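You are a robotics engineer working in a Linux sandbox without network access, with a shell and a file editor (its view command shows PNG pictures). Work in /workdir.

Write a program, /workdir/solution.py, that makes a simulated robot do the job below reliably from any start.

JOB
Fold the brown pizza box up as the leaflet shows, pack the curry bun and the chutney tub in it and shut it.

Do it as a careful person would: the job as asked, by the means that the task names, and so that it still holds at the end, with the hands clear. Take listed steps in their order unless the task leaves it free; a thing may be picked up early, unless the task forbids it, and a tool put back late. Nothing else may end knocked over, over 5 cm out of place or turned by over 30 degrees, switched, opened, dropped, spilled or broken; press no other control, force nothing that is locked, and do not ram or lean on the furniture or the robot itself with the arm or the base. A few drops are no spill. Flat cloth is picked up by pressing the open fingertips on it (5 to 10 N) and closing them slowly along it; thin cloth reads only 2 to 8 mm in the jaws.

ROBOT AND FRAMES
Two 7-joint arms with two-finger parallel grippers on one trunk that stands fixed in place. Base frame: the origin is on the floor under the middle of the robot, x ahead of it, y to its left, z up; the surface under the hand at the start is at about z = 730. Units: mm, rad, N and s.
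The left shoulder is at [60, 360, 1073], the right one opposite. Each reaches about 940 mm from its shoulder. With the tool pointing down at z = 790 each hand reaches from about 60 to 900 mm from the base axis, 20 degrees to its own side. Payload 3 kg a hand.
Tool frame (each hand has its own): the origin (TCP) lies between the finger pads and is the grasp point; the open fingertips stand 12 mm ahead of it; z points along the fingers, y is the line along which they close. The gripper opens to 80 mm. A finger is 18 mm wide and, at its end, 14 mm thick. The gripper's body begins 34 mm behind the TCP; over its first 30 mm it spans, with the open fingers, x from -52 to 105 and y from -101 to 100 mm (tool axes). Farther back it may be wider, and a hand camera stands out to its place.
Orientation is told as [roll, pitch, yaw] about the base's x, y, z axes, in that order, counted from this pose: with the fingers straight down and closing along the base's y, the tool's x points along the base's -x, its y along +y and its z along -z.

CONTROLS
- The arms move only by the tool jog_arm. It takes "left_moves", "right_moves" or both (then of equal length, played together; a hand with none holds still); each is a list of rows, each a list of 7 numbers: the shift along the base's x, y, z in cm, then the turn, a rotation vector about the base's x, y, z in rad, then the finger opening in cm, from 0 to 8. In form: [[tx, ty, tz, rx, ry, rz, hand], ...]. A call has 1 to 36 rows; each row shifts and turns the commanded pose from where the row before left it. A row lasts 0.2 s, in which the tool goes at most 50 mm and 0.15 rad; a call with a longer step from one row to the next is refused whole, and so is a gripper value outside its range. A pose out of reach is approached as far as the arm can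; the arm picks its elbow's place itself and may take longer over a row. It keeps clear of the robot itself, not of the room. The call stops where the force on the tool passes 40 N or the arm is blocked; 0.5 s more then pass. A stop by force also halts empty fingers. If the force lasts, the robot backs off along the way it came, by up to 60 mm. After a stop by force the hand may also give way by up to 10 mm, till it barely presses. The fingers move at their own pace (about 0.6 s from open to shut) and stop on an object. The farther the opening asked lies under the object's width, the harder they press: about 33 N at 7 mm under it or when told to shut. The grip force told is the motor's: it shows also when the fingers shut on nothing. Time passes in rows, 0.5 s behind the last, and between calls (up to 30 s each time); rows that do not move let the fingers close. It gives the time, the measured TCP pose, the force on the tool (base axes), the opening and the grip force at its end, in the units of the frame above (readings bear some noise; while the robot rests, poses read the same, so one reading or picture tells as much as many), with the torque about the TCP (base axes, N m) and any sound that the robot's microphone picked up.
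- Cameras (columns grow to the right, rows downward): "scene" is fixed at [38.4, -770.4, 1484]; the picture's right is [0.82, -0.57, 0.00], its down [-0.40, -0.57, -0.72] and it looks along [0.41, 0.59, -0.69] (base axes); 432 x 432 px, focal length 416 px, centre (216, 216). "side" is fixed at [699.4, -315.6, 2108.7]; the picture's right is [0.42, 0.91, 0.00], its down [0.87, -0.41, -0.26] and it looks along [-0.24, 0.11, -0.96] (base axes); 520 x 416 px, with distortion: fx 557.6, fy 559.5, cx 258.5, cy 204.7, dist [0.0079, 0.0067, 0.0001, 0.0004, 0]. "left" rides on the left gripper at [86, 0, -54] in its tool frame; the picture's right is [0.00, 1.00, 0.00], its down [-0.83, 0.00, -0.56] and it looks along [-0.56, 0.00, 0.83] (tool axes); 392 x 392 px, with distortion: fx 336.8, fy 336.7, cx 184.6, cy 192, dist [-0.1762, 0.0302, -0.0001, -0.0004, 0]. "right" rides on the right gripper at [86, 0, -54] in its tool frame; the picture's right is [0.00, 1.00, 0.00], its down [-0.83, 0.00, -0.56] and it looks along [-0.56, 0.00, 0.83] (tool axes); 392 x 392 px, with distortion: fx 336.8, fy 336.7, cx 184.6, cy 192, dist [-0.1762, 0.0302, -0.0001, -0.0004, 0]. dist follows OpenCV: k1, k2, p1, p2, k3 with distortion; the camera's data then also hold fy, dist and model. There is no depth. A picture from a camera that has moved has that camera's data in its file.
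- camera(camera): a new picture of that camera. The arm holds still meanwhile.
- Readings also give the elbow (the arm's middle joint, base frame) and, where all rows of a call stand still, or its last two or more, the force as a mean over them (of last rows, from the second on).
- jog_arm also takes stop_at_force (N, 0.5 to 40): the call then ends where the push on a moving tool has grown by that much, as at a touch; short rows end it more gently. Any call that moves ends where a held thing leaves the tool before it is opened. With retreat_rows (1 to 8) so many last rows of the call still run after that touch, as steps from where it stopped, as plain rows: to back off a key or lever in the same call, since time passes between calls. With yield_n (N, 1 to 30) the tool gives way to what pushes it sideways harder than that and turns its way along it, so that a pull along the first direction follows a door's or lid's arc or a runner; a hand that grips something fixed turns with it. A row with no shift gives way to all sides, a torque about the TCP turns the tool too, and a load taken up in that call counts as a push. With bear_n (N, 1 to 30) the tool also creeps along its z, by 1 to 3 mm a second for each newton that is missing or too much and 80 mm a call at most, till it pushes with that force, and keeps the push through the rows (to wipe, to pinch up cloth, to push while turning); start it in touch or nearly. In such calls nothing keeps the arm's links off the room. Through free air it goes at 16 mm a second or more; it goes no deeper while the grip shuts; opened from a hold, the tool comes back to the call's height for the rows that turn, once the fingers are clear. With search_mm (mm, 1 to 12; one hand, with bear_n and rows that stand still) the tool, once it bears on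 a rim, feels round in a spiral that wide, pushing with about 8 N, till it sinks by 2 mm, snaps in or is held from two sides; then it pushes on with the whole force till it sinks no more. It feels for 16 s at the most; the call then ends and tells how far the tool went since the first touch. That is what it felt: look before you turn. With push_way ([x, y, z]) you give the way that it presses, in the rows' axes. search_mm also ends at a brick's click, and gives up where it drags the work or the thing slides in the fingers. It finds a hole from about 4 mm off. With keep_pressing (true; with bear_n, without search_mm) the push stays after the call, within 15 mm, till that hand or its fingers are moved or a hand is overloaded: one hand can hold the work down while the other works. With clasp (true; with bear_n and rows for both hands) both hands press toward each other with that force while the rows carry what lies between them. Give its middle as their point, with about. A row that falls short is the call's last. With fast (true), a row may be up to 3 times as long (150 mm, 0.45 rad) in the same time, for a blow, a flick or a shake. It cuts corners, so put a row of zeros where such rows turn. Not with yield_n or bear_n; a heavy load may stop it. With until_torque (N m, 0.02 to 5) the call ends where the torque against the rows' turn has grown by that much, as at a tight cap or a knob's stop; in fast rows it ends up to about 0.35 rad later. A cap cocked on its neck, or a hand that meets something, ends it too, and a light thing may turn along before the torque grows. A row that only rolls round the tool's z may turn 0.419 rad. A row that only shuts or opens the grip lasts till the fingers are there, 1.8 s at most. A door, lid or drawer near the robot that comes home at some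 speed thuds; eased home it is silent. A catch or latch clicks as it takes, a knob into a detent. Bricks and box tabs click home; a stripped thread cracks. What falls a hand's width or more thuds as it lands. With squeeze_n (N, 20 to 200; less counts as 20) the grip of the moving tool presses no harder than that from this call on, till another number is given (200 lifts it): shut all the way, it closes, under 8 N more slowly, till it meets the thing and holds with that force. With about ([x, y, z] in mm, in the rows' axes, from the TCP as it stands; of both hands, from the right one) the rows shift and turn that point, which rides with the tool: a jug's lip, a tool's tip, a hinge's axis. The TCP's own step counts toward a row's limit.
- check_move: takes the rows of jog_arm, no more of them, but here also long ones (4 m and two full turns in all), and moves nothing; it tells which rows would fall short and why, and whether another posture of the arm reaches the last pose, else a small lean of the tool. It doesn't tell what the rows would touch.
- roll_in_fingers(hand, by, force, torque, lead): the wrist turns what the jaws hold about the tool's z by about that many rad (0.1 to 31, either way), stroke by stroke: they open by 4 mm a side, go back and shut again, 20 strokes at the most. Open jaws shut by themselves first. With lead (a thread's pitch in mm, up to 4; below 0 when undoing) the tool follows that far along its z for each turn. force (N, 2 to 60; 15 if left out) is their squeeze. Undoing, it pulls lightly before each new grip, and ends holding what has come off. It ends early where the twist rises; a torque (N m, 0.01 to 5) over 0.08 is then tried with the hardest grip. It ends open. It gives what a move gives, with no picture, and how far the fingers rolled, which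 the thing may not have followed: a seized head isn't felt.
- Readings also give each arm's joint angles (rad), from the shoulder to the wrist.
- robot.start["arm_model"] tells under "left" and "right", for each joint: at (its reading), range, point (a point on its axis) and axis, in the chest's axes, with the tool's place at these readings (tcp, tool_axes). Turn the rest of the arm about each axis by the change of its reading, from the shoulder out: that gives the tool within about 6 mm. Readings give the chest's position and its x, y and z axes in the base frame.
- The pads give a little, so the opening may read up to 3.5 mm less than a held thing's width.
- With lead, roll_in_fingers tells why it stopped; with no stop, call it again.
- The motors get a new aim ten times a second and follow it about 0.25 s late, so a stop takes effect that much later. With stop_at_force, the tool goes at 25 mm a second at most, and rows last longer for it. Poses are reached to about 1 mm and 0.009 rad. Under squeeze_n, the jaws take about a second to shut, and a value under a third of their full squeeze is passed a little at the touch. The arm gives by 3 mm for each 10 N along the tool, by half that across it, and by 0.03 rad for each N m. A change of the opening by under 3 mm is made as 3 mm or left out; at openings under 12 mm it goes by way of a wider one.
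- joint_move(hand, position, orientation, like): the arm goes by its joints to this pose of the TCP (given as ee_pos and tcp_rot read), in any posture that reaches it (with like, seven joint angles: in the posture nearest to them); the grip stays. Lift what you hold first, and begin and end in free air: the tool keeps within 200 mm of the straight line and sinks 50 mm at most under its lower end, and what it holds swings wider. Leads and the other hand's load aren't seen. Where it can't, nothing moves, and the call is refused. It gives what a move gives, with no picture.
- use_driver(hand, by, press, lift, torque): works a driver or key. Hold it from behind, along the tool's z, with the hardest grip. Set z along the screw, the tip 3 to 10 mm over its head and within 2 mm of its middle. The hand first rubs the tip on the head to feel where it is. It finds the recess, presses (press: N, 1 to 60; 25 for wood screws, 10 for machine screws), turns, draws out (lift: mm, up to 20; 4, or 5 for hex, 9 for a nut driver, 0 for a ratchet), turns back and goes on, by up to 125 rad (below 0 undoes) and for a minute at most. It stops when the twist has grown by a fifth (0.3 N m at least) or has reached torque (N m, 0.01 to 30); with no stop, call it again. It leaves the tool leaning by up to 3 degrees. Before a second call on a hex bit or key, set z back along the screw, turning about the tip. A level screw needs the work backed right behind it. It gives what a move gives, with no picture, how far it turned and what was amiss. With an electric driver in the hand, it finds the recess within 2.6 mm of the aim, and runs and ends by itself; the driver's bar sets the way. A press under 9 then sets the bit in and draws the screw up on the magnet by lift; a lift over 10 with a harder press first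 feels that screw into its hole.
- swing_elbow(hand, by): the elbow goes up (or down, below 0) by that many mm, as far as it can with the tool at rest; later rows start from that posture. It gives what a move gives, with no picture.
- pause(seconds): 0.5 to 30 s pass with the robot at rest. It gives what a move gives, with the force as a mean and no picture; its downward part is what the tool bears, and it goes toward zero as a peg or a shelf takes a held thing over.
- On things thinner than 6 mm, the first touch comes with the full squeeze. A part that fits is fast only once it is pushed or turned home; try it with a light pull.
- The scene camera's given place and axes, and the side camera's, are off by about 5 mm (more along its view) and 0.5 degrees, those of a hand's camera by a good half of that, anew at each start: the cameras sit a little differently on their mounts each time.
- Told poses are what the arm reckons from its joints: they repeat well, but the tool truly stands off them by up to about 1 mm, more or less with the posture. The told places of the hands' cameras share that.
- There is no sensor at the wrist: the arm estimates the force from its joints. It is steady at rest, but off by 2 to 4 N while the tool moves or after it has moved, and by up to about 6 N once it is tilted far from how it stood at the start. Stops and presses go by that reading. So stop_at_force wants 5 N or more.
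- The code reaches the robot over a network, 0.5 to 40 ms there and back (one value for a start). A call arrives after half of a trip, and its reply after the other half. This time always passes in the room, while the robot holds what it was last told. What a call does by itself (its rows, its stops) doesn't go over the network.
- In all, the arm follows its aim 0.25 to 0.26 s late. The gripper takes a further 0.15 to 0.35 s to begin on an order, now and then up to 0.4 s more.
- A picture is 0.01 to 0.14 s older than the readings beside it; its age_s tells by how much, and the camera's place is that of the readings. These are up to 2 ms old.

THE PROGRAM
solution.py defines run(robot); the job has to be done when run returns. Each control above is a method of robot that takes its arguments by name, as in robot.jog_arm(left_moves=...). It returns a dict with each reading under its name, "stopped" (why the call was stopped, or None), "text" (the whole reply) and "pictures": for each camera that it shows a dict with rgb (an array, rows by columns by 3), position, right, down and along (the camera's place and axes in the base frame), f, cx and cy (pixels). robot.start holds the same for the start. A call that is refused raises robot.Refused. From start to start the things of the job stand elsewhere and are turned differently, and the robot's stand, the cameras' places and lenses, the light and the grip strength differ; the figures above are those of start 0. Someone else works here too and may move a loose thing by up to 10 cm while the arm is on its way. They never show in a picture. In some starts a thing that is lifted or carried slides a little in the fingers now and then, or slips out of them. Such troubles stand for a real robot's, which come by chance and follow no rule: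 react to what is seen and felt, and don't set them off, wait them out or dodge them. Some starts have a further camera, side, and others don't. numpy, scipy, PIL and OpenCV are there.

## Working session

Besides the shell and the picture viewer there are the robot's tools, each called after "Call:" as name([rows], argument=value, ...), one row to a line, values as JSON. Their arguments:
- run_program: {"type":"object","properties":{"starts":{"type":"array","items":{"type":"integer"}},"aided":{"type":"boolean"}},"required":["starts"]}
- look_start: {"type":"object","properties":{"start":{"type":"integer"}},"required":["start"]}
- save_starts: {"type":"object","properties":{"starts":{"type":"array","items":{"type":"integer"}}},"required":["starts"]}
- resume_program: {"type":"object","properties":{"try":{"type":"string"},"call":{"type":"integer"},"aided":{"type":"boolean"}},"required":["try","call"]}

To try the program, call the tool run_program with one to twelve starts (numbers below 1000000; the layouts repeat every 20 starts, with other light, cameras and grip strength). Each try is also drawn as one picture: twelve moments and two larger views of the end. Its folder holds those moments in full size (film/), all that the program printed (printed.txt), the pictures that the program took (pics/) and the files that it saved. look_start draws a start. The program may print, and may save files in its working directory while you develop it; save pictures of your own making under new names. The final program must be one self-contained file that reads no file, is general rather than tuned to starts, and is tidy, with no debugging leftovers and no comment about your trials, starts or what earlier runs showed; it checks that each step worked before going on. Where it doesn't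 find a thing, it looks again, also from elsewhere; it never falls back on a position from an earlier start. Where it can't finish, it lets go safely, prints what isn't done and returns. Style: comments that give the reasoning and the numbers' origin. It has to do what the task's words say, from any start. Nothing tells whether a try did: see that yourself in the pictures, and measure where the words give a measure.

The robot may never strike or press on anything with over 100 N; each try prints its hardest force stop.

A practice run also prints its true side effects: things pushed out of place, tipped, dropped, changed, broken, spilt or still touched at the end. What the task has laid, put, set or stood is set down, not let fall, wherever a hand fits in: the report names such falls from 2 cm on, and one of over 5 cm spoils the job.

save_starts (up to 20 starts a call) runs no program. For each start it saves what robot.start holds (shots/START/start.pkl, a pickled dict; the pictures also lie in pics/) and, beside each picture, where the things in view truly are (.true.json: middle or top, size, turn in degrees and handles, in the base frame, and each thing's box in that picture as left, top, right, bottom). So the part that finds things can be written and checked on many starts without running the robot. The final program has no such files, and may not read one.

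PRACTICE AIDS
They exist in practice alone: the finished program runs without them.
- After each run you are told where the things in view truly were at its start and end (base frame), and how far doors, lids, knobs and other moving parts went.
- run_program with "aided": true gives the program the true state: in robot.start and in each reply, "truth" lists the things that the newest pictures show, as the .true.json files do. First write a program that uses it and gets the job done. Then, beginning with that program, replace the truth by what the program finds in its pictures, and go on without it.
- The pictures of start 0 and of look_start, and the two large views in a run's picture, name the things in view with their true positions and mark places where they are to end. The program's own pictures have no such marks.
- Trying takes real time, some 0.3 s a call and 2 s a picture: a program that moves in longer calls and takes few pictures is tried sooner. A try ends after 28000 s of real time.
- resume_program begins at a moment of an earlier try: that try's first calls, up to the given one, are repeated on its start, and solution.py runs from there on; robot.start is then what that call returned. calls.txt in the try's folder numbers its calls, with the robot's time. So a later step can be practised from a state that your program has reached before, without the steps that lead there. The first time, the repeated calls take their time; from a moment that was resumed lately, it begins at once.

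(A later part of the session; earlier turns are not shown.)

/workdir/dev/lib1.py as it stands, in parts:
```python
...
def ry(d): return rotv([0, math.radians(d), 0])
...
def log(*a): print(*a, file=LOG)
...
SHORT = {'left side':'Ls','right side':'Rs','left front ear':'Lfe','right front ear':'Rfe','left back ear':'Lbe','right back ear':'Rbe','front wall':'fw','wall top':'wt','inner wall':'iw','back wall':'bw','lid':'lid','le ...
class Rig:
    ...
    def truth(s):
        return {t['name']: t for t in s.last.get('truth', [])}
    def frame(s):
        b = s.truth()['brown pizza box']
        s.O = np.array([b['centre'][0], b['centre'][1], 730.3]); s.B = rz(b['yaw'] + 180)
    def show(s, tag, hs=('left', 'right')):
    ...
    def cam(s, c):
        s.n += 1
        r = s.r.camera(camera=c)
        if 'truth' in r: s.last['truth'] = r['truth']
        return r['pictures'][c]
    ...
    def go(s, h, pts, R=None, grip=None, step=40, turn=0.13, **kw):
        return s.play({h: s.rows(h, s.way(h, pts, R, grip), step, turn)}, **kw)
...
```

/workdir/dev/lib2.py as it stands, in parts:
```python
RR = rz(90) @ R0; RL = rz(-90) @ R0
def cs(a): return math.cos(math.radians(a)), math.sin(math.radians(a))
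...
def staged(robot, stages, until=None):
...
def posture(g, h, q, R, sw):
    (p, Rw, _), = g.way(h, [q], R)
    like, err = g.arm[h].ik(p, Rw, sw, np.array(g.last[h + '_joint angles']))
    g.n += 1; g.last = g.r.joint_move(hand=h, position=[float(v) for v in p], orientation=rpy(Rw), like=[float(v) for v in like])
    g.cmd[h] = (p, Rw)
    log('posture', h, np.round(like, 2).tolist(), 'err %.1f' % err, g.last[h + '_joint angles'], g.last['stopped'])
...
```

```bash
cd /workdir && ls && ls dev runs && cat dev/lib1.py && cat dev/lib2.py && cat dev/mk.py && cat lg pv
```

```text
dev
lg
pics
pv
runs
shots
solution.py
start0
tmp
dev:
b0.py
b1.py
lib0.py
lib1.py
lib2.py
mk.py
vis.py

runs:
002_start0
003_start0
004_start4
005_start4
006_start4
007_start4
008_start4
009_start4
010_start4
011_start4
012_start4
import numpy as np, cv2, math, pickle
from scipy.spatial.transform import Rotation as Rot
R0 = np.diag([-1.0, 1.0, -1.0])
def rotv(v): return Rot.from_rotvec(np.asarray(v, float)).as_matrix()
def rz(d): return rotv([0, 0, math.radians(d)])
def rx(d): return rotv([math.radians(d), 0, 0])
def ry(d): return rotv([0, math.radians(d), 0])
def unit(v):
    v = np.asarray(v, float); return v / np.linalg.norm(v)
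def tool_R(rpy): return Rot.from_euler('xyz', rpy).as_matrix() @ R0
LOG = open('log.txt', 'w', buffering=1)
def log(*a): print(*a, file=LOG)
np.set_printoptions(precision=1, suppress=True, linewidth=200)
SHORT = {'left side':'Ls','right side':'Rs','left front ear':'Lfe','right front ear':'Rfe','left back ear':'Lbe','right back ear':'Rbe','front wall':'fw','wall top':'wt','inner wall':'iw','back wall':'bw','lid':'lid','left lid wing':'Lw','right lid wing':'Rw','lid flap':'fl'}
class Rig:
    def __init__(s, robot):
        s.r = robot; s.last = robot.start; s.n = 0
        s.cmd = {}; s.grip = {}
        for h in ('left', 'right'):
            s.cmd[h] = s.pose(h); s.grip[h] = min(80, robot.start[h + '_opening'])
        s.O = np.zeros(3); s.B = np.eye(3)
        if 'arm_model' in robot.start: s.arm = {h: Arm(robot.start, h) for h in ('left', 'right')}
    def pose(s, h):
        return np.array(s.last[h + '_ee_pos'], float), tool_R(s.last[h + '_tcp_rot'])
    def force(s, h): return s.B.T @ np.array(s.last[h + '_contact_force'])
    def tip(s, h):
        p, R = s.pose(h); return s.B.T @ (p + 12 * R[:, 2] - s.O)
    def truth(s):
        return {t['name']: t for t in s.last.get('truth', [])}
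    def frame(s):
        b = s.truth()['brown pizza box']
        s.O = np.array([b['centre'][0], b['centre'][1], 730.3]); s.B = rz(b['yaw'] + 180)
    def show(s, tag, hs=('left', 'right')):
        T = s.truth(); out = f'[{s.n}] {tag}:'
        for h in hs: out += f' {h[0].upper()}{s.tip(h)} F{s.force(h)}'
        b = T.get('brown pizza box')
        if b: out += f" box{s.B.T @ (np.array(b['centre']) - s.O)} {b['yaw']:.0f}/{b['tilt']}"
        out += ' ' + ' '.join(f"{v}={T['brown pizza box ' + k]['now']:.0f}" for k, v in SHORT.items() if 'brown pizza box ' + k in T and abs(T['brown pizza box ' + k]['now']) > 0.6)
        if s.last['stopped']: out += ' STOP ' + s.last['stopped'][:70]
        for k in s.last:
            if 'sound' in k or 'heard' in k or 'short' in k: out += f' {k}={s.last[k]}'
        log(out)
    def cam(s, c):
        s.n += 1
        r = s.r.camera(camera=c)
        if 'truth' in r: s.last['truth'] = r['truth']
        return r['pictures'][c]
    def rows(s, h, way, step, turn):
        p0, Ra = s.cmd[h]; out = []
        for p, R, g in way:
            rv = Rot.from_matrix(R @ Ra.T).as_rotvec()
            n = int(max(1, math.ceil(np.linalg.norm(p - p0) / step), math.ceil(np.linalg.norm(rv) / turn)))
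            out += [[float(v) for v in list((p - p0) / n / 10) + list(rv / n) + [g / 10]]] * n
            p0, Ra = p, R
        return out
    def play(s, rows, **kw):
        n = max(len(r) for r in rows.values())
        for h in rows: rows[h] = rows[h] + [[0.0] * 6 + [rows[h][-1][6]]] * (n - len(rows[h]))
        for i in range(0, n, 36):
            s.n += 1
            s.last = s.r.jog_arm(**{h + '_moves': r[i:i + 36] for h, r in rows.items()}, **kw)
            for h, r in rows.items():
                p, R = s.cmd[h]
                for row in r[i:i + 36]:
                    p = p + 10 * np.array(row[:3]); R = rotv(row[3:6]) @ R; s.grip[h] = row[6] * 10
                s.cmd[h] = (p, R)
                short = [k for k in s.last if k.startswith(h) and 'out of reach' in k]
                if short: log('!! short', h, s.last[short[0]][:150])
                if s.last['stopped'] or short: s.cmd[h] = s.pose(h)
            if s.last['stopped']:
                for h in s.cmd: s.cmd[h] = s.pose(h)
                if 'stop_at_force' not in kw: log('!! stop', s.last['stopped'][:90])
                break
        return s.last
    def way(s, h, pts, R=None, grip=None):
        """pts: fingertip middles in the box frame; R in the box frame."""
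        g = s.grip[h] if grip is None else grip
        out = []
        for q in pts:
            Rq = R
            if len(q) == 2: q, Rq = q
            Rw = s.cmd[h][1] if Rq is None else s.B @ Rq
            out.append((s.O + s.B @ np.array(q, float) - 12 * Rw[:, 2], Rw, g))
        return out
    def go(s, h, pts, R=None, grip=None, step=40, turn=0.13, **kw):
        return s.play({h: s.rows(h, s.way(h, pts, R, grip), step, turn)}, **kw)
    def by(s, h, d, step=40, grip=None, rest=0, **kw):
        p, R = s.cmd[h]; g = s.grip[h] if grip is None else grip
        return s.play({h: s.rows(h, [(p + s.B @ np.array(d, float), R, g)] * (1 + rest), step, 0.13)}, **kw)
    def ctip(s, h):
        p, R = s.cmd[h]; return s.B.T @ (p + 12 * R[:, 2] - s.O)
RR = rz(90) @ R0; RL = rz(-90) @ R0
def cs(a): return math.cos(math.radians(a)), math.sin(math.radians(a))
def save(g, name):
    pickle.dump({k: v for k, v in g.__dict__.items() if k not in ('r', 'last', 'arm')} | {'stage': name}, open(f'state_{name}.pkl', 'wb')); log('-- saved', name, g.n)
def staged(robot, stages, until=None):
    g = Rig(robot); on = STATE is None
    if STATE: g.__dict__.update(STATE); g.arm = {h: Arm(g.model, h) for h in ('left', 'right')}
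    else: g.model = {'arm_model': robot.start['arm_model']}
    for f in stages:
        if on:
            f(g); save(g, f.__name__)
            if f.__name__ == until: break
        elif f.__name__ == STATE['stage']: on = True
    return g
def now(g, k):
    n = {v: a for a, v in SHORT.items()}[k]; return g.truth()['brown pizza box ' + n]['now']
def lag(g, h):
    return g.tip(h) - g.ctip(h)
class Arm:
    def __init__(s, start, h):
        m = start['arm_model'][h]; s.h = h; s.sg = 1 if h == 'left' else -1
        s.at = np.array(m['at']); s.rng = np.array(m['range']); s.pt = np.array(m['point']) + [0, 0, 1073.]
        s.ax = np.array([unit(a) for a in m['axis']]); s.tcp = np.array(m['tcp']) + [0, 0, 1073.]; s.R = np.array(m['tool_axes']).T
    def fk(s, q):
        R = np.eye(3); t = np.zeros(3); P = []; A = []
        for i in range(7):
            P.append(R @ s.pt[i] + t); A.append(R @ s.ax[i])
            Ri = rotv(s.ax[i] * (q[i] - s.at[i])); t = t + R @ (s.pt[i] - Ri @ s.pt[i]); R = R @ Ri
        return R @ s.tcp + t, R @ s.R, np.array(P), np.array(A)
    def swivel(s, q):
        P = s.fk(q)[2]; n = unit(P[5] - P[0]); up = unit(np.array([0, 0, 1.]) - n * n[2]); out = np.cross(up, n) * s.sg
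        e = P[3] - P[0]; return math.degrees(math.atan2(e @ out, e @ up))
    def ik(s, p, R, sw, q0):
        from scipy.optimize import least_squares
        def res(q):
            pp, RR_, _, _ = s.fk(q)
            return np.r_[pp - p, 300 * Rot.from_matrix(RR_ @ R.T).as_rotvec(), 2 * (s.swivel(q) - sw)]
        r = least_squares(res, np.clip(q0, s.rng[:, 0] + .06, s.rng[:, 1] - .06), bounds=(s.rng[:, 0] + .05, s.rng[:, 1] - .05))
        return r.x, np.abs(r.fun).max()
def rpy(R): return [float(v) for v in Rot.from_matrix(R @ R0.T).as_euler('xyz')]
def posture(g, h, q, R, sw):
    (p, Rw, _), = g.way(h, [q], R)
    like, err = g.arm[h].ik(p, Rw, sw, np.array(g.last[h + '_joint angles']))
    g.n += 1; g.last = g.r.joint_move(hand=h, position=[float(v) for v in p], orientation=rpy(Rw), like=[float(v) for v in like])
    g.cmd[h] = (p, Rw)
    log('posture', h, np.round(like, 2).tolist(), 'err %.1f' % err, g.last[h + '_joint angles'], g.last['stopped'])
def sw(g): return ' '.join('%s sw %.0f %s' % (h, g.arm[h].swivel(g.last[h + '_joint angles']), g.last[h + '_joint angles']) for h in g.arm)
"""mk.py body.py [run stage]: builds solution.py; with a run and a stage it embeds the state saved there."""
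import sys, base64, glob, pickle
src = open('dev/lib1.py').read() + open('dev/lib2.py').read()
if len(sys.argv) > 2:
    d = glob.glob(f'runs/{sys.argv[2]}*')[0]
    b = open(f'{d}/state_{sys.argv[3]}.pkl', 'rb').read()
    print('resume', d[5:], 'call', pickle.loads(b)['n'])
    src += f'STATE = pickle.loads(__import__("base64").b64decode({base64.b64encode(b)!r}))\n'
else: src += 'STATE = None\n'
open('solution.py', 'w').write(src + open(sys.argv[1]).read())
#!/bin/bash
d=$(ls -d /workdir/runs/* | tail -1); echo $d; cat $d/log.txt; grep -A12 Traceback $d/printed.txt
#!/usr/bin/env python3
"""pv [run] n [size]: the last n pictures of a run side by side in tmp/a.png"""
import sys,glob
from PIL import Image
a=sys.argv[1:]
d=sorted(glob.glob('/workdir/runs/*'))[-1]
if len(a[0])==3: d=glob.glob(f'/workdir/runs/{a[0]}*')[0]; a=a[1:]
n=int(a[0]); s=int(a[1]) if len(a)>1 else 560
fs=sorted(glob.glob(d+'/pics/*.png'))[-n:]
c=min(n,max(1,1700//s)); W=Image.new('RGB',(s*c,s*((n+c-1)//c)))
for i,f in enumerate(fs):
    im=Image.open(f); k=s/max(im.size)
    W.paste(im.resize((int(im.size[0]*k),int(im.size[1]*k)),Image.LANCZOS),((i%c)*s,(i//c)*s))
W.save('/workdir/tmp/a.png'); print([f.split('/')[-1] for f in fs])
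```

```bash
cd /workdir && cat dev/b1.py && cat dev/vis.py && cat solution.py | tail -60
```

```text
def begin(g):
    g.frame()
    g.go('right', [(0,-100,200)], RR); g.go('left', [(0,150,200)], RL, grip=80); g.cam('left'); g.cam('right')
    log([SHORT.get(k[16:]) for k in g.truth()])

def edge_path(a, L, pre, d):
    """finger's leading bottom corner, (out, up) from the hinge's foot"""
    c, s = cs(a)
    if a <= 90: return np.array([L*c + 1.5*s - pre*c, 1.5 + L*s - 1.5*c - d - pre*s*0.3])
    r = L - d
    return np.array([r*c + 1.5*s, 1.5 + r*s - 1.5*c])

def sides(g):
    g.go('right', [(0,-55,20),(0,-55,-6)], RR, step=15); g.show('press')
    for sg, k in ((1,'Ls'),(-1,'Rs')):
        R = ry(3*sg) @ RL
        def P(q): return np.array([sg*(86.4 + q[0] - 39.5), 58, q[1] + 2.8])
        g.go('left', [P((55,80))], R, grip=80)
        g.go('left', [P((52,10)), P((50,-0.7))], step=15); g.show('down')
        g.go('left', [P(edge_path(0,43.4,6,0.7))]*2, step=3); g.show('preload')
        g.go('left', [P(edge_path(a,43.4,6,0.7)) for a in range(5,50,5)], step=4); g.show('lift')
        g.go('left', [P((50,25)), P((50,2)), P((38,2))], step=15); g.show('again')
        g.go('left', [P(edge_path(a,43.4,6,10)) for a in range(20,91,10)] + [P(edge_path(a,43.4,0,10)) for a in (100,110,121)], step=6); g.show('over')
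        cyc = [P(edge_path(a,43.4,0,10)) for a in (95,65,55,65,95,121,123)]
        g.go('left', cyc*5, step=30); g.show('cycles')
        g.go('left', [P((5,34)), P((30,34)), P((30,80))], step=20); g.show('rest')

def ear(g, h, R, sg, e, k):
    """sg: side, e: +1 front, -1 back"""
    c, s = cs(70)
    def P(phi, r=36, gap=0):
        cp, sp = cs(phi)
        hinge = np.array([86.4 + 30*c/s, 88])
        d = np.array([-sp, cp]); n = np.array([cp, sp])
        q = hinge + r*d + (14*abs(cp) + 9*abs(sp) + 1.5 + gap)*n
        return np.array([sg*q[0], e*q[1], 26 + 8*sp])
    g.go(h, [P(0,gap=12)+[0,0,50]], R, grip=0)
    g.go(h, [P(0,gap=12)], step=20); g.show('by ear', [h])
    for a in (30,60,90,105,118,125):
        g.go(h, [P(a-10), P(a)], step=10); g.show(f'ear {a}', [h])
    g.go(h, [P(90), P(50), P(50,gap=10), P(50,gap=10)+[0,0,50]], step=20); g.show('ear rest', [h])

def back_ears(g):
    g.go('right', [(0,-55,70),(0,-130,80)], RR)
    g.go('left', [(0,55,80)], RL); g.go('left', [(0,55,20),(0,55,-3)], step=15); g.show('left holds')
    ear(g, 'right', RR, 1, -1, 'Lbe'); ear(g, 'right', RR, -1, -1, 'Rbe')

def front_ears(g):
    g.go('left', [(0,55,70),(0,130,80)], RL)
    g.go('right', [(0,-50,80)], RR, grip=80); g.go('right', [(0,-50,20),(0,-50,-3)], step=15); g.show('right holds')
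    ear(g, 'left', RL, 1, 1, 'Lfe'); ear(g, 'left', RL, -1, 1, 'Rfe')
    g.cam('scene')

def run(robot):
    staged(robot, [begin, sides, back_ears, front_ears])
import numpy as np, cv2, json
from PIL import Image
def load(path):
    p=json.load(open(path.replace('.png','.json')))
    p={k:(np.array(v,float) if isinstance(v,list) else v) for k,v in p.items()}
    p['rgb']=np.array(Image.open(path).convert('RGB'))
    return p
def project(pic,P):
    d=np.asarray(P,float)-pic['position']
    z=d@pic['along']; x=d@pic['right']/z; y=d@pic['down']/z
    if 'dist' in pic:
        k1,k2,p1,p2,k3=pic['dist']; r2=x*x+y*y; g=1+k1*r2+k2*r2*r2+k3*r2**3
        x,y=x*g+2*p1*x*y+p2*(r2+2*x*x), y*g+p1*(r2+2*y*y)+2*p2*x*y
    return np.stack([pic['cx']+pic['f']*x,pic['cy']+pic.get('fy',pic['f'])*y],-1)
def rectify(pic,c,yaw,urange,vrange,z,s):
    u=np.arange(urange[0],urange[1],1/s); v=np.arange(vrange[0],vrange[1],1/s)
    V,U=np.meshgrid(v,u)
    cs,sn=np.cos(yaw),np.sin(yaw)
    P=np.stack([c[0]+cs*U-sn*V,c[1]+sn*U+cs*V,np.full_like(U,z)],-1)
    q=project(pic,P).astype(np.float32)
    return cv2.remap(pic['rgb'],q[...,0]-0.5,q[...,1]-0.5,cv2.INTER_CUBIC)
        if on:
            f(g); save(g, f.__name__)
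            if f.__name__ == until: break
        elif f.__name__ == STATE['stage']: on = True
    return g
def now(g, k):
    n = {v: a for a, v in SHORT.items()}[k]; return g.truth()['brown pizza box ' + n]['now']
def lag(g, h):
    return g.tip(h) - g.ctip(h)
class Arm:
    def __init__(s, start, h):
        m = start['arm_model'][h]; s.h = h; s.sg = 1 if h == 'left' else -1
        s.at = np.array(m['at']); s.rng = np.array(m['range']); s.pt = np.array(m['point']) + [0, 0, 1073.]
        s.ax = np.array([unit(a) for a in m['axis']]); s.tcp = np.array(m['tcp']) + [0, 0, 1073.]; s.R = np.array(m['tool_axes']).T
    def fk(s, q):
        R = np.eye(3); t = np.zeros(3); P = []; A = []
        for i in range(7):
            P.append(R @ s.pt[i] + t); A.append(R @ s.ax[i])
            Ri = rotv(s.ax[i] * (q[i] - s.at[i])); t = t + R @ (s.pt[i] - Ri @ s.pt[i]); R = R @ Ri
        return R @ s.tcp + t, R @ s.R, np.array(P), np.array(A)
    def swivel(s, q):
        P = s.fk(q)[2]; n = unit(P[5] - P[0]); up = unit(np.array([0, 0, 1.]) - n * n[2]); out = np.cross(up, n) * s.sg
        e = P[3] - P[0]; return math.degrees(math.atan2(e @ out, e @ up))
    def ik(s, p, R, sw, q0):
        from scipy.optimize import least_squares
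        def res(q):
            pp, RR_, _, _ = s.fk(q)
            return np.r_[pp - p, 300 * Rot.from_matrix(RR_ @ R.T).as_rotvec(), 2 * (s.swivel(q) - sw)]
        r = least_squares(res, np.clip(q0, s.rng[:, 0] + .06, s.rng[:, 1] - .06), bounds=(s.rng[:, 0] + .05, s.rng[:, 1] - .05))
        return r.x, np.abs(r.fun).max()
def rpy(R): return [float(v) for v in Rot.from_matrix(R @ R0.T).as_euler('xyz')]
def posture(g, h, q, R, sw):
    (p, Rw, _), = g.way(h, [q], R)
    like, err = g.arm[h].ik(p, Rw, sw, np.array(g.last[h + '_joint angles']))
    g.n += 1; g.last = g.r.joint_move(hand=h, position=[float(v) for v in p], orientation=rpy(Rw), like=[float(v) for v in like])
    g.cmd[h] = (p, Rw)
    log('posture', h, np.round(like, 2).tolist(), 'err %.1f' % err, g.last[h + '_joint angles'], g.last['stopped'])
def sw(g): return ' '.join('%s sw %.0f %s' % (h, g.arm[h].swivel(g.last[h + '_joint angles']), g.last[h + '_joint angles']) for h in g.arm)
STATE = None
def run(robot):
    g = Rig(robot); g.frame(); log(sw(g))
    posture(g, 'right', (0,-120,150), RR, 55); log(sw(g), lag(g,'right'))
    posture(g, 'left', (0,150,150), RL, 35); log(sw(g), lag(g,'left'))
    g.go('right', [(0,-55,8)], RR); log(sw(g))
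    g.go('left', [(0,90,60)], RL, grip=80); log(sw(g))
    def chk(tag, pts, R):
        rows = g.rows('left', g.way('left', pts, R), 10, 0.13)
        r = robot.check_move(left_moves=rows); log(tag, len(rows), r['text'][:160])
    for u in (-100,-50,0,50,100):
        chk(f'u={u} toward', [(u,90,3),(u,10,3)], RL)
    for i in range(3):
        g.go('left', [(-100,58,40),(100,58,40)], RL); log(sw(g))
    g.go('left', [(-50,58,20)], RL)
    g.cam('side')
    g.go('left', [(0,150,100)], RL)
    for q in ((100,-100,30),(-100,-100,30),(0,-340,30),(0,-100,200),(0,-55,10)):
        g.go('right', [q], RR); log(q, sw(g))
    g.go('right', [(0,-155,100)], R0); log(sw(g))
    g.go('right', [(0,-155,100)], RL); log(sw(g))
    g.go('right', [(0,-155,100)], R0); g.go('right', [(0,-155,100)], RR); log(sw(g))
```

View /workdir/start0/pics/000_side.png

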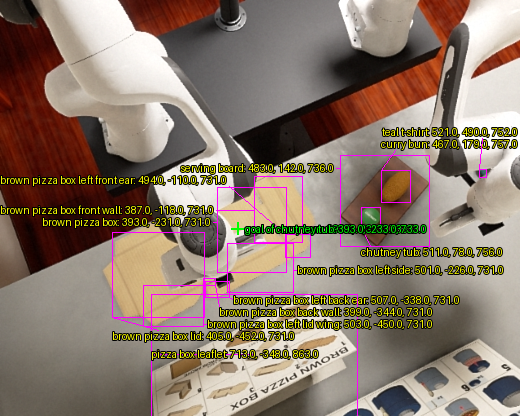

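```bash
cd /workdir && ls tmp start0/pics shots/4 shots/4/pics; cat shots/4/pics/*side.true.json | head -c 5000
```

```text
shots/4:
pics
start.pkl

shots/4/pics:
000_left.json
000_left.png
000_left.true.json
000_right.json
000_right.png
000_right.true.json
000_scene.json
000_scene.png
000_scene.true.json
000_side.json
000_side.png
000_side.true.json

start0/pics:
000_left.json
000_left.png
000_right.json
000_right.png
000_scene.json
000_scene.png
000_side.json
000_side.png

tmp:
a.png
b.png
r.py
r020.png
r022.png
s0.png
scenes0.png
scenes1.png
tab.py
top.py
{"time_s": 0.0, "things": [{"name": "brown pizza box", "centre": [441.0, -192.0, 731.0], "size": [173.0, 183.0, 3.0], "yaw": 177.0, "tilt": 0, "foot_top_z": [730.0, 733.0], "box": [258, 210, 347, 294]}, {"name": "curry bun", "centre": [603.0, 105.0, 757.0], "size": [52.0, 101.0, 30.0], "yaw": 141.0, "tilt": 0, "foot_top_z": [742.0, 772.0], "box": [151, 159, 188, 191]}, {"name": "brown pizza box inside", "top": [441.0, -194.0, 733.0], "size": [146.0, 146.0], "yaw": 177.0}, {"name": "chutney tub", "centre": [672.0, 191.0, 756.0], "size": [47.0, 47.0, 29.0], "yaw": 141.0, "tilt": 0, "foot_top_z": [742.0, 771.0], "box": [123, 134, 144, 157]}, {"name": "serving board", "centre": [628.0, 136.0, 736.0], "size": [120.0, 220.0, 12.0], "yaw": 141.0, "tilt": 0, "foot_top_z": [730.0, 742.0], "box": [106, 124, 211, 215]}, {"name": "pizza box leaflet", "centre": [787.0, -308.0, 863.0], "size": [420.0, 193.0, 265.0], "yaw": -98.0, "tilt": 0, "foot_top_z": [730.0, 995.0], "box": [257, 0, 439, 160]}, {"name": "brown pizza box left back ear", "centre": [543.0, -310.0, 731.0], "handles": [[533.0, -328.0, 731.0]], "moves": "turns", "axis": [-1.0, 0.05, 0.0], "pivot": [545.0, -286.0, 731.0], "now": 0.0, "shut_open": [90.0, 0.0], "box":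 [345, 198, 368, 216]}, {"name": "brown pizza box left lid wing", "centre": [528.0, -421.0, 731.0], "handles": [[538.0, -431.0, 731.0]], "moves": "turns", "axis": [-0.05, -1.0, 0.0], "pivot": [512.0, -417.0, 731.0], "now": 0.0, "shut_open": [90.0, 0.0], "box": [370, 206, 444, 223]}, {"name": "brown pizza box back wall", "centre": [435.0, -305.0, 731.0], "moves": "turns", "axis": [-1.0, 0.05, 0.0], "pivot": [436.0, -284.0, 731.0], "now": -0.0, "shut_open": [90.0, 0.0], "box": [347, 215, 368, 295]}, {"name": "brown pizza box lid", "centre": [430.0, -413.0, 731.0], "moves": "turns", "axis": [-1.0, 0.05, 0.0], "pivot": [434.0, -327.0, 731.0], "now": 0.0, "shut_open": [90.0, 0.0], "box": [367, 219, 454, 299]}, {"name": "brown pizza box left side", "centre": [549.0, -198.0, 731.0], "moves": "turns", "axis": [-0.05, -1.0, 0.0], "pivot": [527.0, -197.0, 731.0], "now": 0.0, "shut_open": [90.0, 0.0], "box": [264, 192, 345, 215]}, {"name": "brown pizza box inner wall", "centre": [449.0, -30.0, 731.0], "handles": [[450.0, -17.0, 731.0]], "moves": "turns", "axis": [1.0, -0.05, 0.0], "pivot": [448.0, -51.0, 731.0], "now": 0.0, "shut_open": [90.0, 0.0], "box": [214, 210, 241, 285]}, {"name": "brown pizza box left front ear", "centre": [554.0, -82.0, 731.0], "handles": [[547.0, -61.0, 731.0]], "moves": "turns", "axis": [1.0, -0.05, 0.0], "pivot": [554.0, -110.0, 731.0], "now": -0.0, "shut_open": [90.0, 0.0], "box": [240, 192, 266, 209]}, {"name": "brown pizza box wall top", "centre": [448.0, -54.0, 731.0], "moves": "turns", "axis": [1.0, -0.05, 0.0], "pivot": [447.0, -58.0, 731.0], "now": -0.0, "shut_open": [90.0, 0.0], "box": [234, 210, 244, 285]}, {"name": "teal t-shirt", "centre": [571.0, 490.0, 752.0], "corners": [[461.0, 472.0, 745.0], [575.0, 395.0, 746.0], [678.0, 522.0, 740.0],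 [516.0, 607.0, 735.0]], "top_z": 795.0, "own_corners": [[521.0, 467.0, 733.0], [576.0, 496.0, 732.0], [604.0, 428.0, 731.0], [528.0, 605.0, 731.0]], "lies_open": 0.22, "neck": [617.0, 525.0, 732.0], "box": [-5, 161, 39, 233]}, {"name": "brown pizza box lid flap", "centre": [424.0, -517.0, 731.0], "handles": [[424.0, -526.0, 731.0]], "moves": "turns", "axis": [-1.0, 0.05, 0.0], "pivot": [425.0, -499.0, 731.0], "now": 0.0, "shut_open": [90.0, 0.0], "box": [447, 226, 470, 297]}]}
```

```bash
cd /workdir && cat > dev/b1.py <<'EOF'
def press(g, h, q, R, depth, grip=80):
    g.go(h, [(q[0], q[1], 12)], R, grip=grip, step=30)
    g.go(h, [(q[0], q[1], 4), (q[0], q[1], 3 - depth)], step=2.5)

def begin(g):
    g.frame()
    posture(g, 'right', (0,-120,150), RR, 55)
    posture(g, 'left', (0,150,150), RL, 35)
    g.cam('left'); g.cam('right')
    log([SHORT.get(k[16:]) for k in g.truth()])

def edge_path(a, L, pre, d):
    """finger's leading bottom corner, (out, up) from the hinge's foot"""
    c, s = cs(a)
    if a <= 90: return np.array([L*c + 1.5*s - pre*c, 1.5 + L*s - 1.5*c - d - pre*s*0.3])
    r = L - d
    return np.array([r*c + 1.5*s, 1.5 + r*s - 1.5*c])

def sides(g):
    press(g, 'right', (0,-55), RR, 8); g.show('press')
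    for sg, k in ((1,'Ls'),(-1,'Rs')):
        R = ry(3*sg) @ RL
        def P(q): return np.array([sg*(86.4 + q[0] - 39.5), 58, q[1] + 2.8])
        g.go('left', [P((55,80))], R, grip=80)
        g.go('left', [P((52,10))], step=30); g.go('left', [P((50,-0.7))], step=3); g.show('down')
        g.go('left', [P(edge_path(0,43.4,6,0.7))]*2, step=3); g.show('preload')
        g.go('left', [P(edge_path(a,43.4,6,0.7)) for a in range(5,50,5)], step=4); g.show('lift')
        g.go('left', [P((50,25)), P((50,2)), P((38,2))], step=15); g.show('again')
        g.go('left', [P(edge_path(a,43.4,6,10)) for a in range(20,91,10)] + [P(edge_path(a,43.4,0,10)) for a in (100,110,121)], step=6); g.show('over')
        cyc = [P(edge_path(a,43.4,0,10)) for a in (95,65,55,65,95,121,123)]
        g.go('left', cyc*5, step=30); g.show('cycles')
        g.go('left', [P((5,34)), P((30,34)), P((30,80))], step=20); g.show('rest')

def ear(g, h, R, sg, e, k):
    """sg: side, e: +1 front, -1 back"""
    c, s = cs(70)
    def P(phi, r=36, gap=0):
        cp, sp = cs(phi)
        hinge = np.array([86.4 + 30*c/s, 88])
        d = np.array([-sp, cp]); n = np.array([cp, sp])
        q = hinge + r*d + (14*abs(cp) + 9*abs(sp) + 1.5 + gap)*n
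        return np.array([sg*q[0], e*q[1], 26 + 8*sp])
    g.go(h, [P(0,gap=12)+[0,0,50]], R, grip=0)
    g.go(h, [P(0,gap=12)], step=20); g.show('by ear', [h])
    for a in (30,60,90,105,118,125):
        g.go(h, [P(a-10), P(a)], step=10); g.show(f'ear {a}', [h])
    g.go(h, [P(90), P(50), P(50,gap=10), P(50,gap=10)+[0,0,50]], step=20); g.show('ear rest', [h])

def back_ears(g):
    g.go('right', [(0,-55,70),(0,-130,80)], RR)
    g.go('left', [(0,55,80)], RL); press(g, 'left', (0,55), RL, 6); g.show('left holds')
    ear(g, 'right', RR, 1, -1, 'Lbe'); ear(g, 'right', RR, -1, -1, 'Rbe')

def front_ears(g):
    g.go('left', [(0,55,70),(0,130,80)], RL)
    g.go('right', [(0,-50,80)], RR, grip=80); press(g, 'right', (0,-50), RR, 6); g.show('right holds')
    ear(g, 'left', RL, 1, 1, 'Lfe'); ear(g, 'left', RL, -1, 1, 'Rfe')
    g.cam('scene')

def run(robot):
    staged(robot, [begin, sides, back_ears, front_ears])
EOF
python3 dev/mk.py dev/b1.py
```

```text
(no output)
```

Call:
run_program(starts=[4], aided=true)

```text
start 4: the program ran to its end; ended at 113 s after 69 calls; force stops 0; side effects: bun box is still touched; picture: runs/013_start4/film.png
truly, at the start (base frame, mm): brown pizza box middle [441.0, -192.0, 731.0], turned 177.0 degrees; curry bun middle [603.0, 105.0, 757.0], turned 141.0 degrees; brown pizza box inside top [441.0, -194.0, 733.0], turned 177.0 degrees; chutney tub middle [672.0, 191.0, 756.0], turned 141.0 degrees; serving board middle [628.0, 136.0, 736.0], turned 141.0 degrees; pizza box leaflet middle [787.0, -308.0, 863.0], turned -98.0 degrees; brown pizza box left back ear middle [543.0, -310.0, 731.0], turned to 0.0 degrees (shut 90.0, open 0.0); brown pizza box left lid wing middle [528.0, -421.0, 731.0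], turned to 0.0 degrees (shut 90.0, open 0.0); brown pizza box back wall middle [435.0, -305.0, 731.0], turned to -0.0 degrees (shut 90.0, open 0.0); brown pizza box lid middle [430.0, -413.0, 731.0], turned to 0.0 degrees (shut 90.0, open 0.0); brown pizza box left side middle [549.0, -198.0, 731.0], turned to 0.0 degrees (shut 90.0, open 0.0); brown pizza box inner wall middle [449.0, -30.0, 731.0], turned to 0.0 degrees (shut 90.0, open 0.0); brown pizza box left front ear middle [554.0, -82.0, 731.0], turned to -0.0 degrees (shut 90.0, open 0.0); brown pizza box wall top middle [448.0, -54.0, 731.0], turned to -0.0 degrees (shut 90.0, open 0.0); teal t-shirt middle [571.0, 490.0, 752.0], its own corners (two of the hem, then the upper outer ends) [[521.0, 467.0, 733.0], [576.0, 496.0, 732.0], [604.0, 428.0, 731.0], [528.0, 605.0, 731.0]], the middle of its top edge [617.0, 525.0, 732.0], 22% lying open; brown pizza box lid flap middle [424.0, -517.0, 731.0], turned to 0.0 degrees (shut 90.0, open 0.0)
truly, at the end (base frame, mm): brown pizza box middle [445.0, -193.0, 731.0], turned 176.0 degrees; curry bun middle [603.0, 105.0, 757.0], turned 141.0 degrees; brown pizza box inside top [445.0, -195.0, 733.0], turned 176.0 degrees; chutney tub middle [672.0, 191.0, 756.0], turned 141.0 degrees; brown pizza box back wall middle [437.0, -306.0, 731.0], turned to 0.1 degrees (shut 90.0, open 0.0); brown pizza box wall top middle [455.0, -55.0, 732.0], turned to -0.0 degrees (shut 90.0, open 0.0); brown pizza box front wall middle [453.0, -80.0, 732.0], turned to 0.0 degrees (shut 90.0, open 0.0); brown pizza box right back ear middle [356.0, -287.0, 762.0], turned to 62.4 degrees (shut 90.0, open 0.0); brown pizza box inner wall middle [457.0, -31.0, 732.0], turned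 to -0.0 degrees (shut 90.0, open 0.0); brown pizza box right side middle [346.0, -186.0, 749.0], turned to 53.5 degrees (shut 90.0, open 0.0); brown pizza box right front ear middle [354.0, -71.0, 749.0], turned to -0.0 degrees (shut 90.0, open 0.0); brown pizza box left side middle [553.0, -201.0, 732.0], turned to 0.1 degrees (shut 90.0, open 0.0); brown pizza box left back ear middle [545.0, -313.0, 732.0], turned to 0.1 degrees (shut 90.0, open 0.0); brown pizza box left front ear middle [561.0, -86.0, 732.0], turned to 0.0 degrees (shut 90.0, open 0.0); brown pizza box lid middle [429.0, -414.0, 732.0], turned to -0.1 degrees (shut 90.0, open 0.0); brown pizza box right lid wing middle [331.0, -410.0, 731.0], turned to 0.0 degrees (shut 90.0, open 0.0)
truly, parts that move: brown pizza box left back ear turns from 90 (shut) to 0 (open) degrees: 0 at the start, 0 to 0.1 on the way, 0.1 at the end; brown pizza box left lid wing turns from 90 (shut) to 0 (open) degrees: 0 at the start, 0 to 0 on the way, -0 at the end; brown pizza box back wall turns from 90 (shut) to 0 (open) degrees: -0 at the start, -0 to 0.2 on the way, 0.1 at the end; brown pizza box lid turns from 90 (shut) to 0 (open) degrees: 0 at the start, -0.2 to 0 on the way, -0.1 at the end; brown pizza box left side turns from 90 (shut) to 0 (open) degrees: 0 at the start, 0 to 0.2 on the way, 0.1 at the end; brown pizza box inner wall turns from 90 (shut) to 0 (open) degrees: 0 at the start, 0 to 0 on the way, -0 at the end; brown pizza box left front ear turns from 90 (shut) to 0 (open) degrees: -0 at the start, -0 to -0 on the way, 0 at the end; brown pizza box wall top turns from 90 (shut) to 0 (open) degrees: -0 at the start, -0 to -0 on the way, -0 at the end
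```

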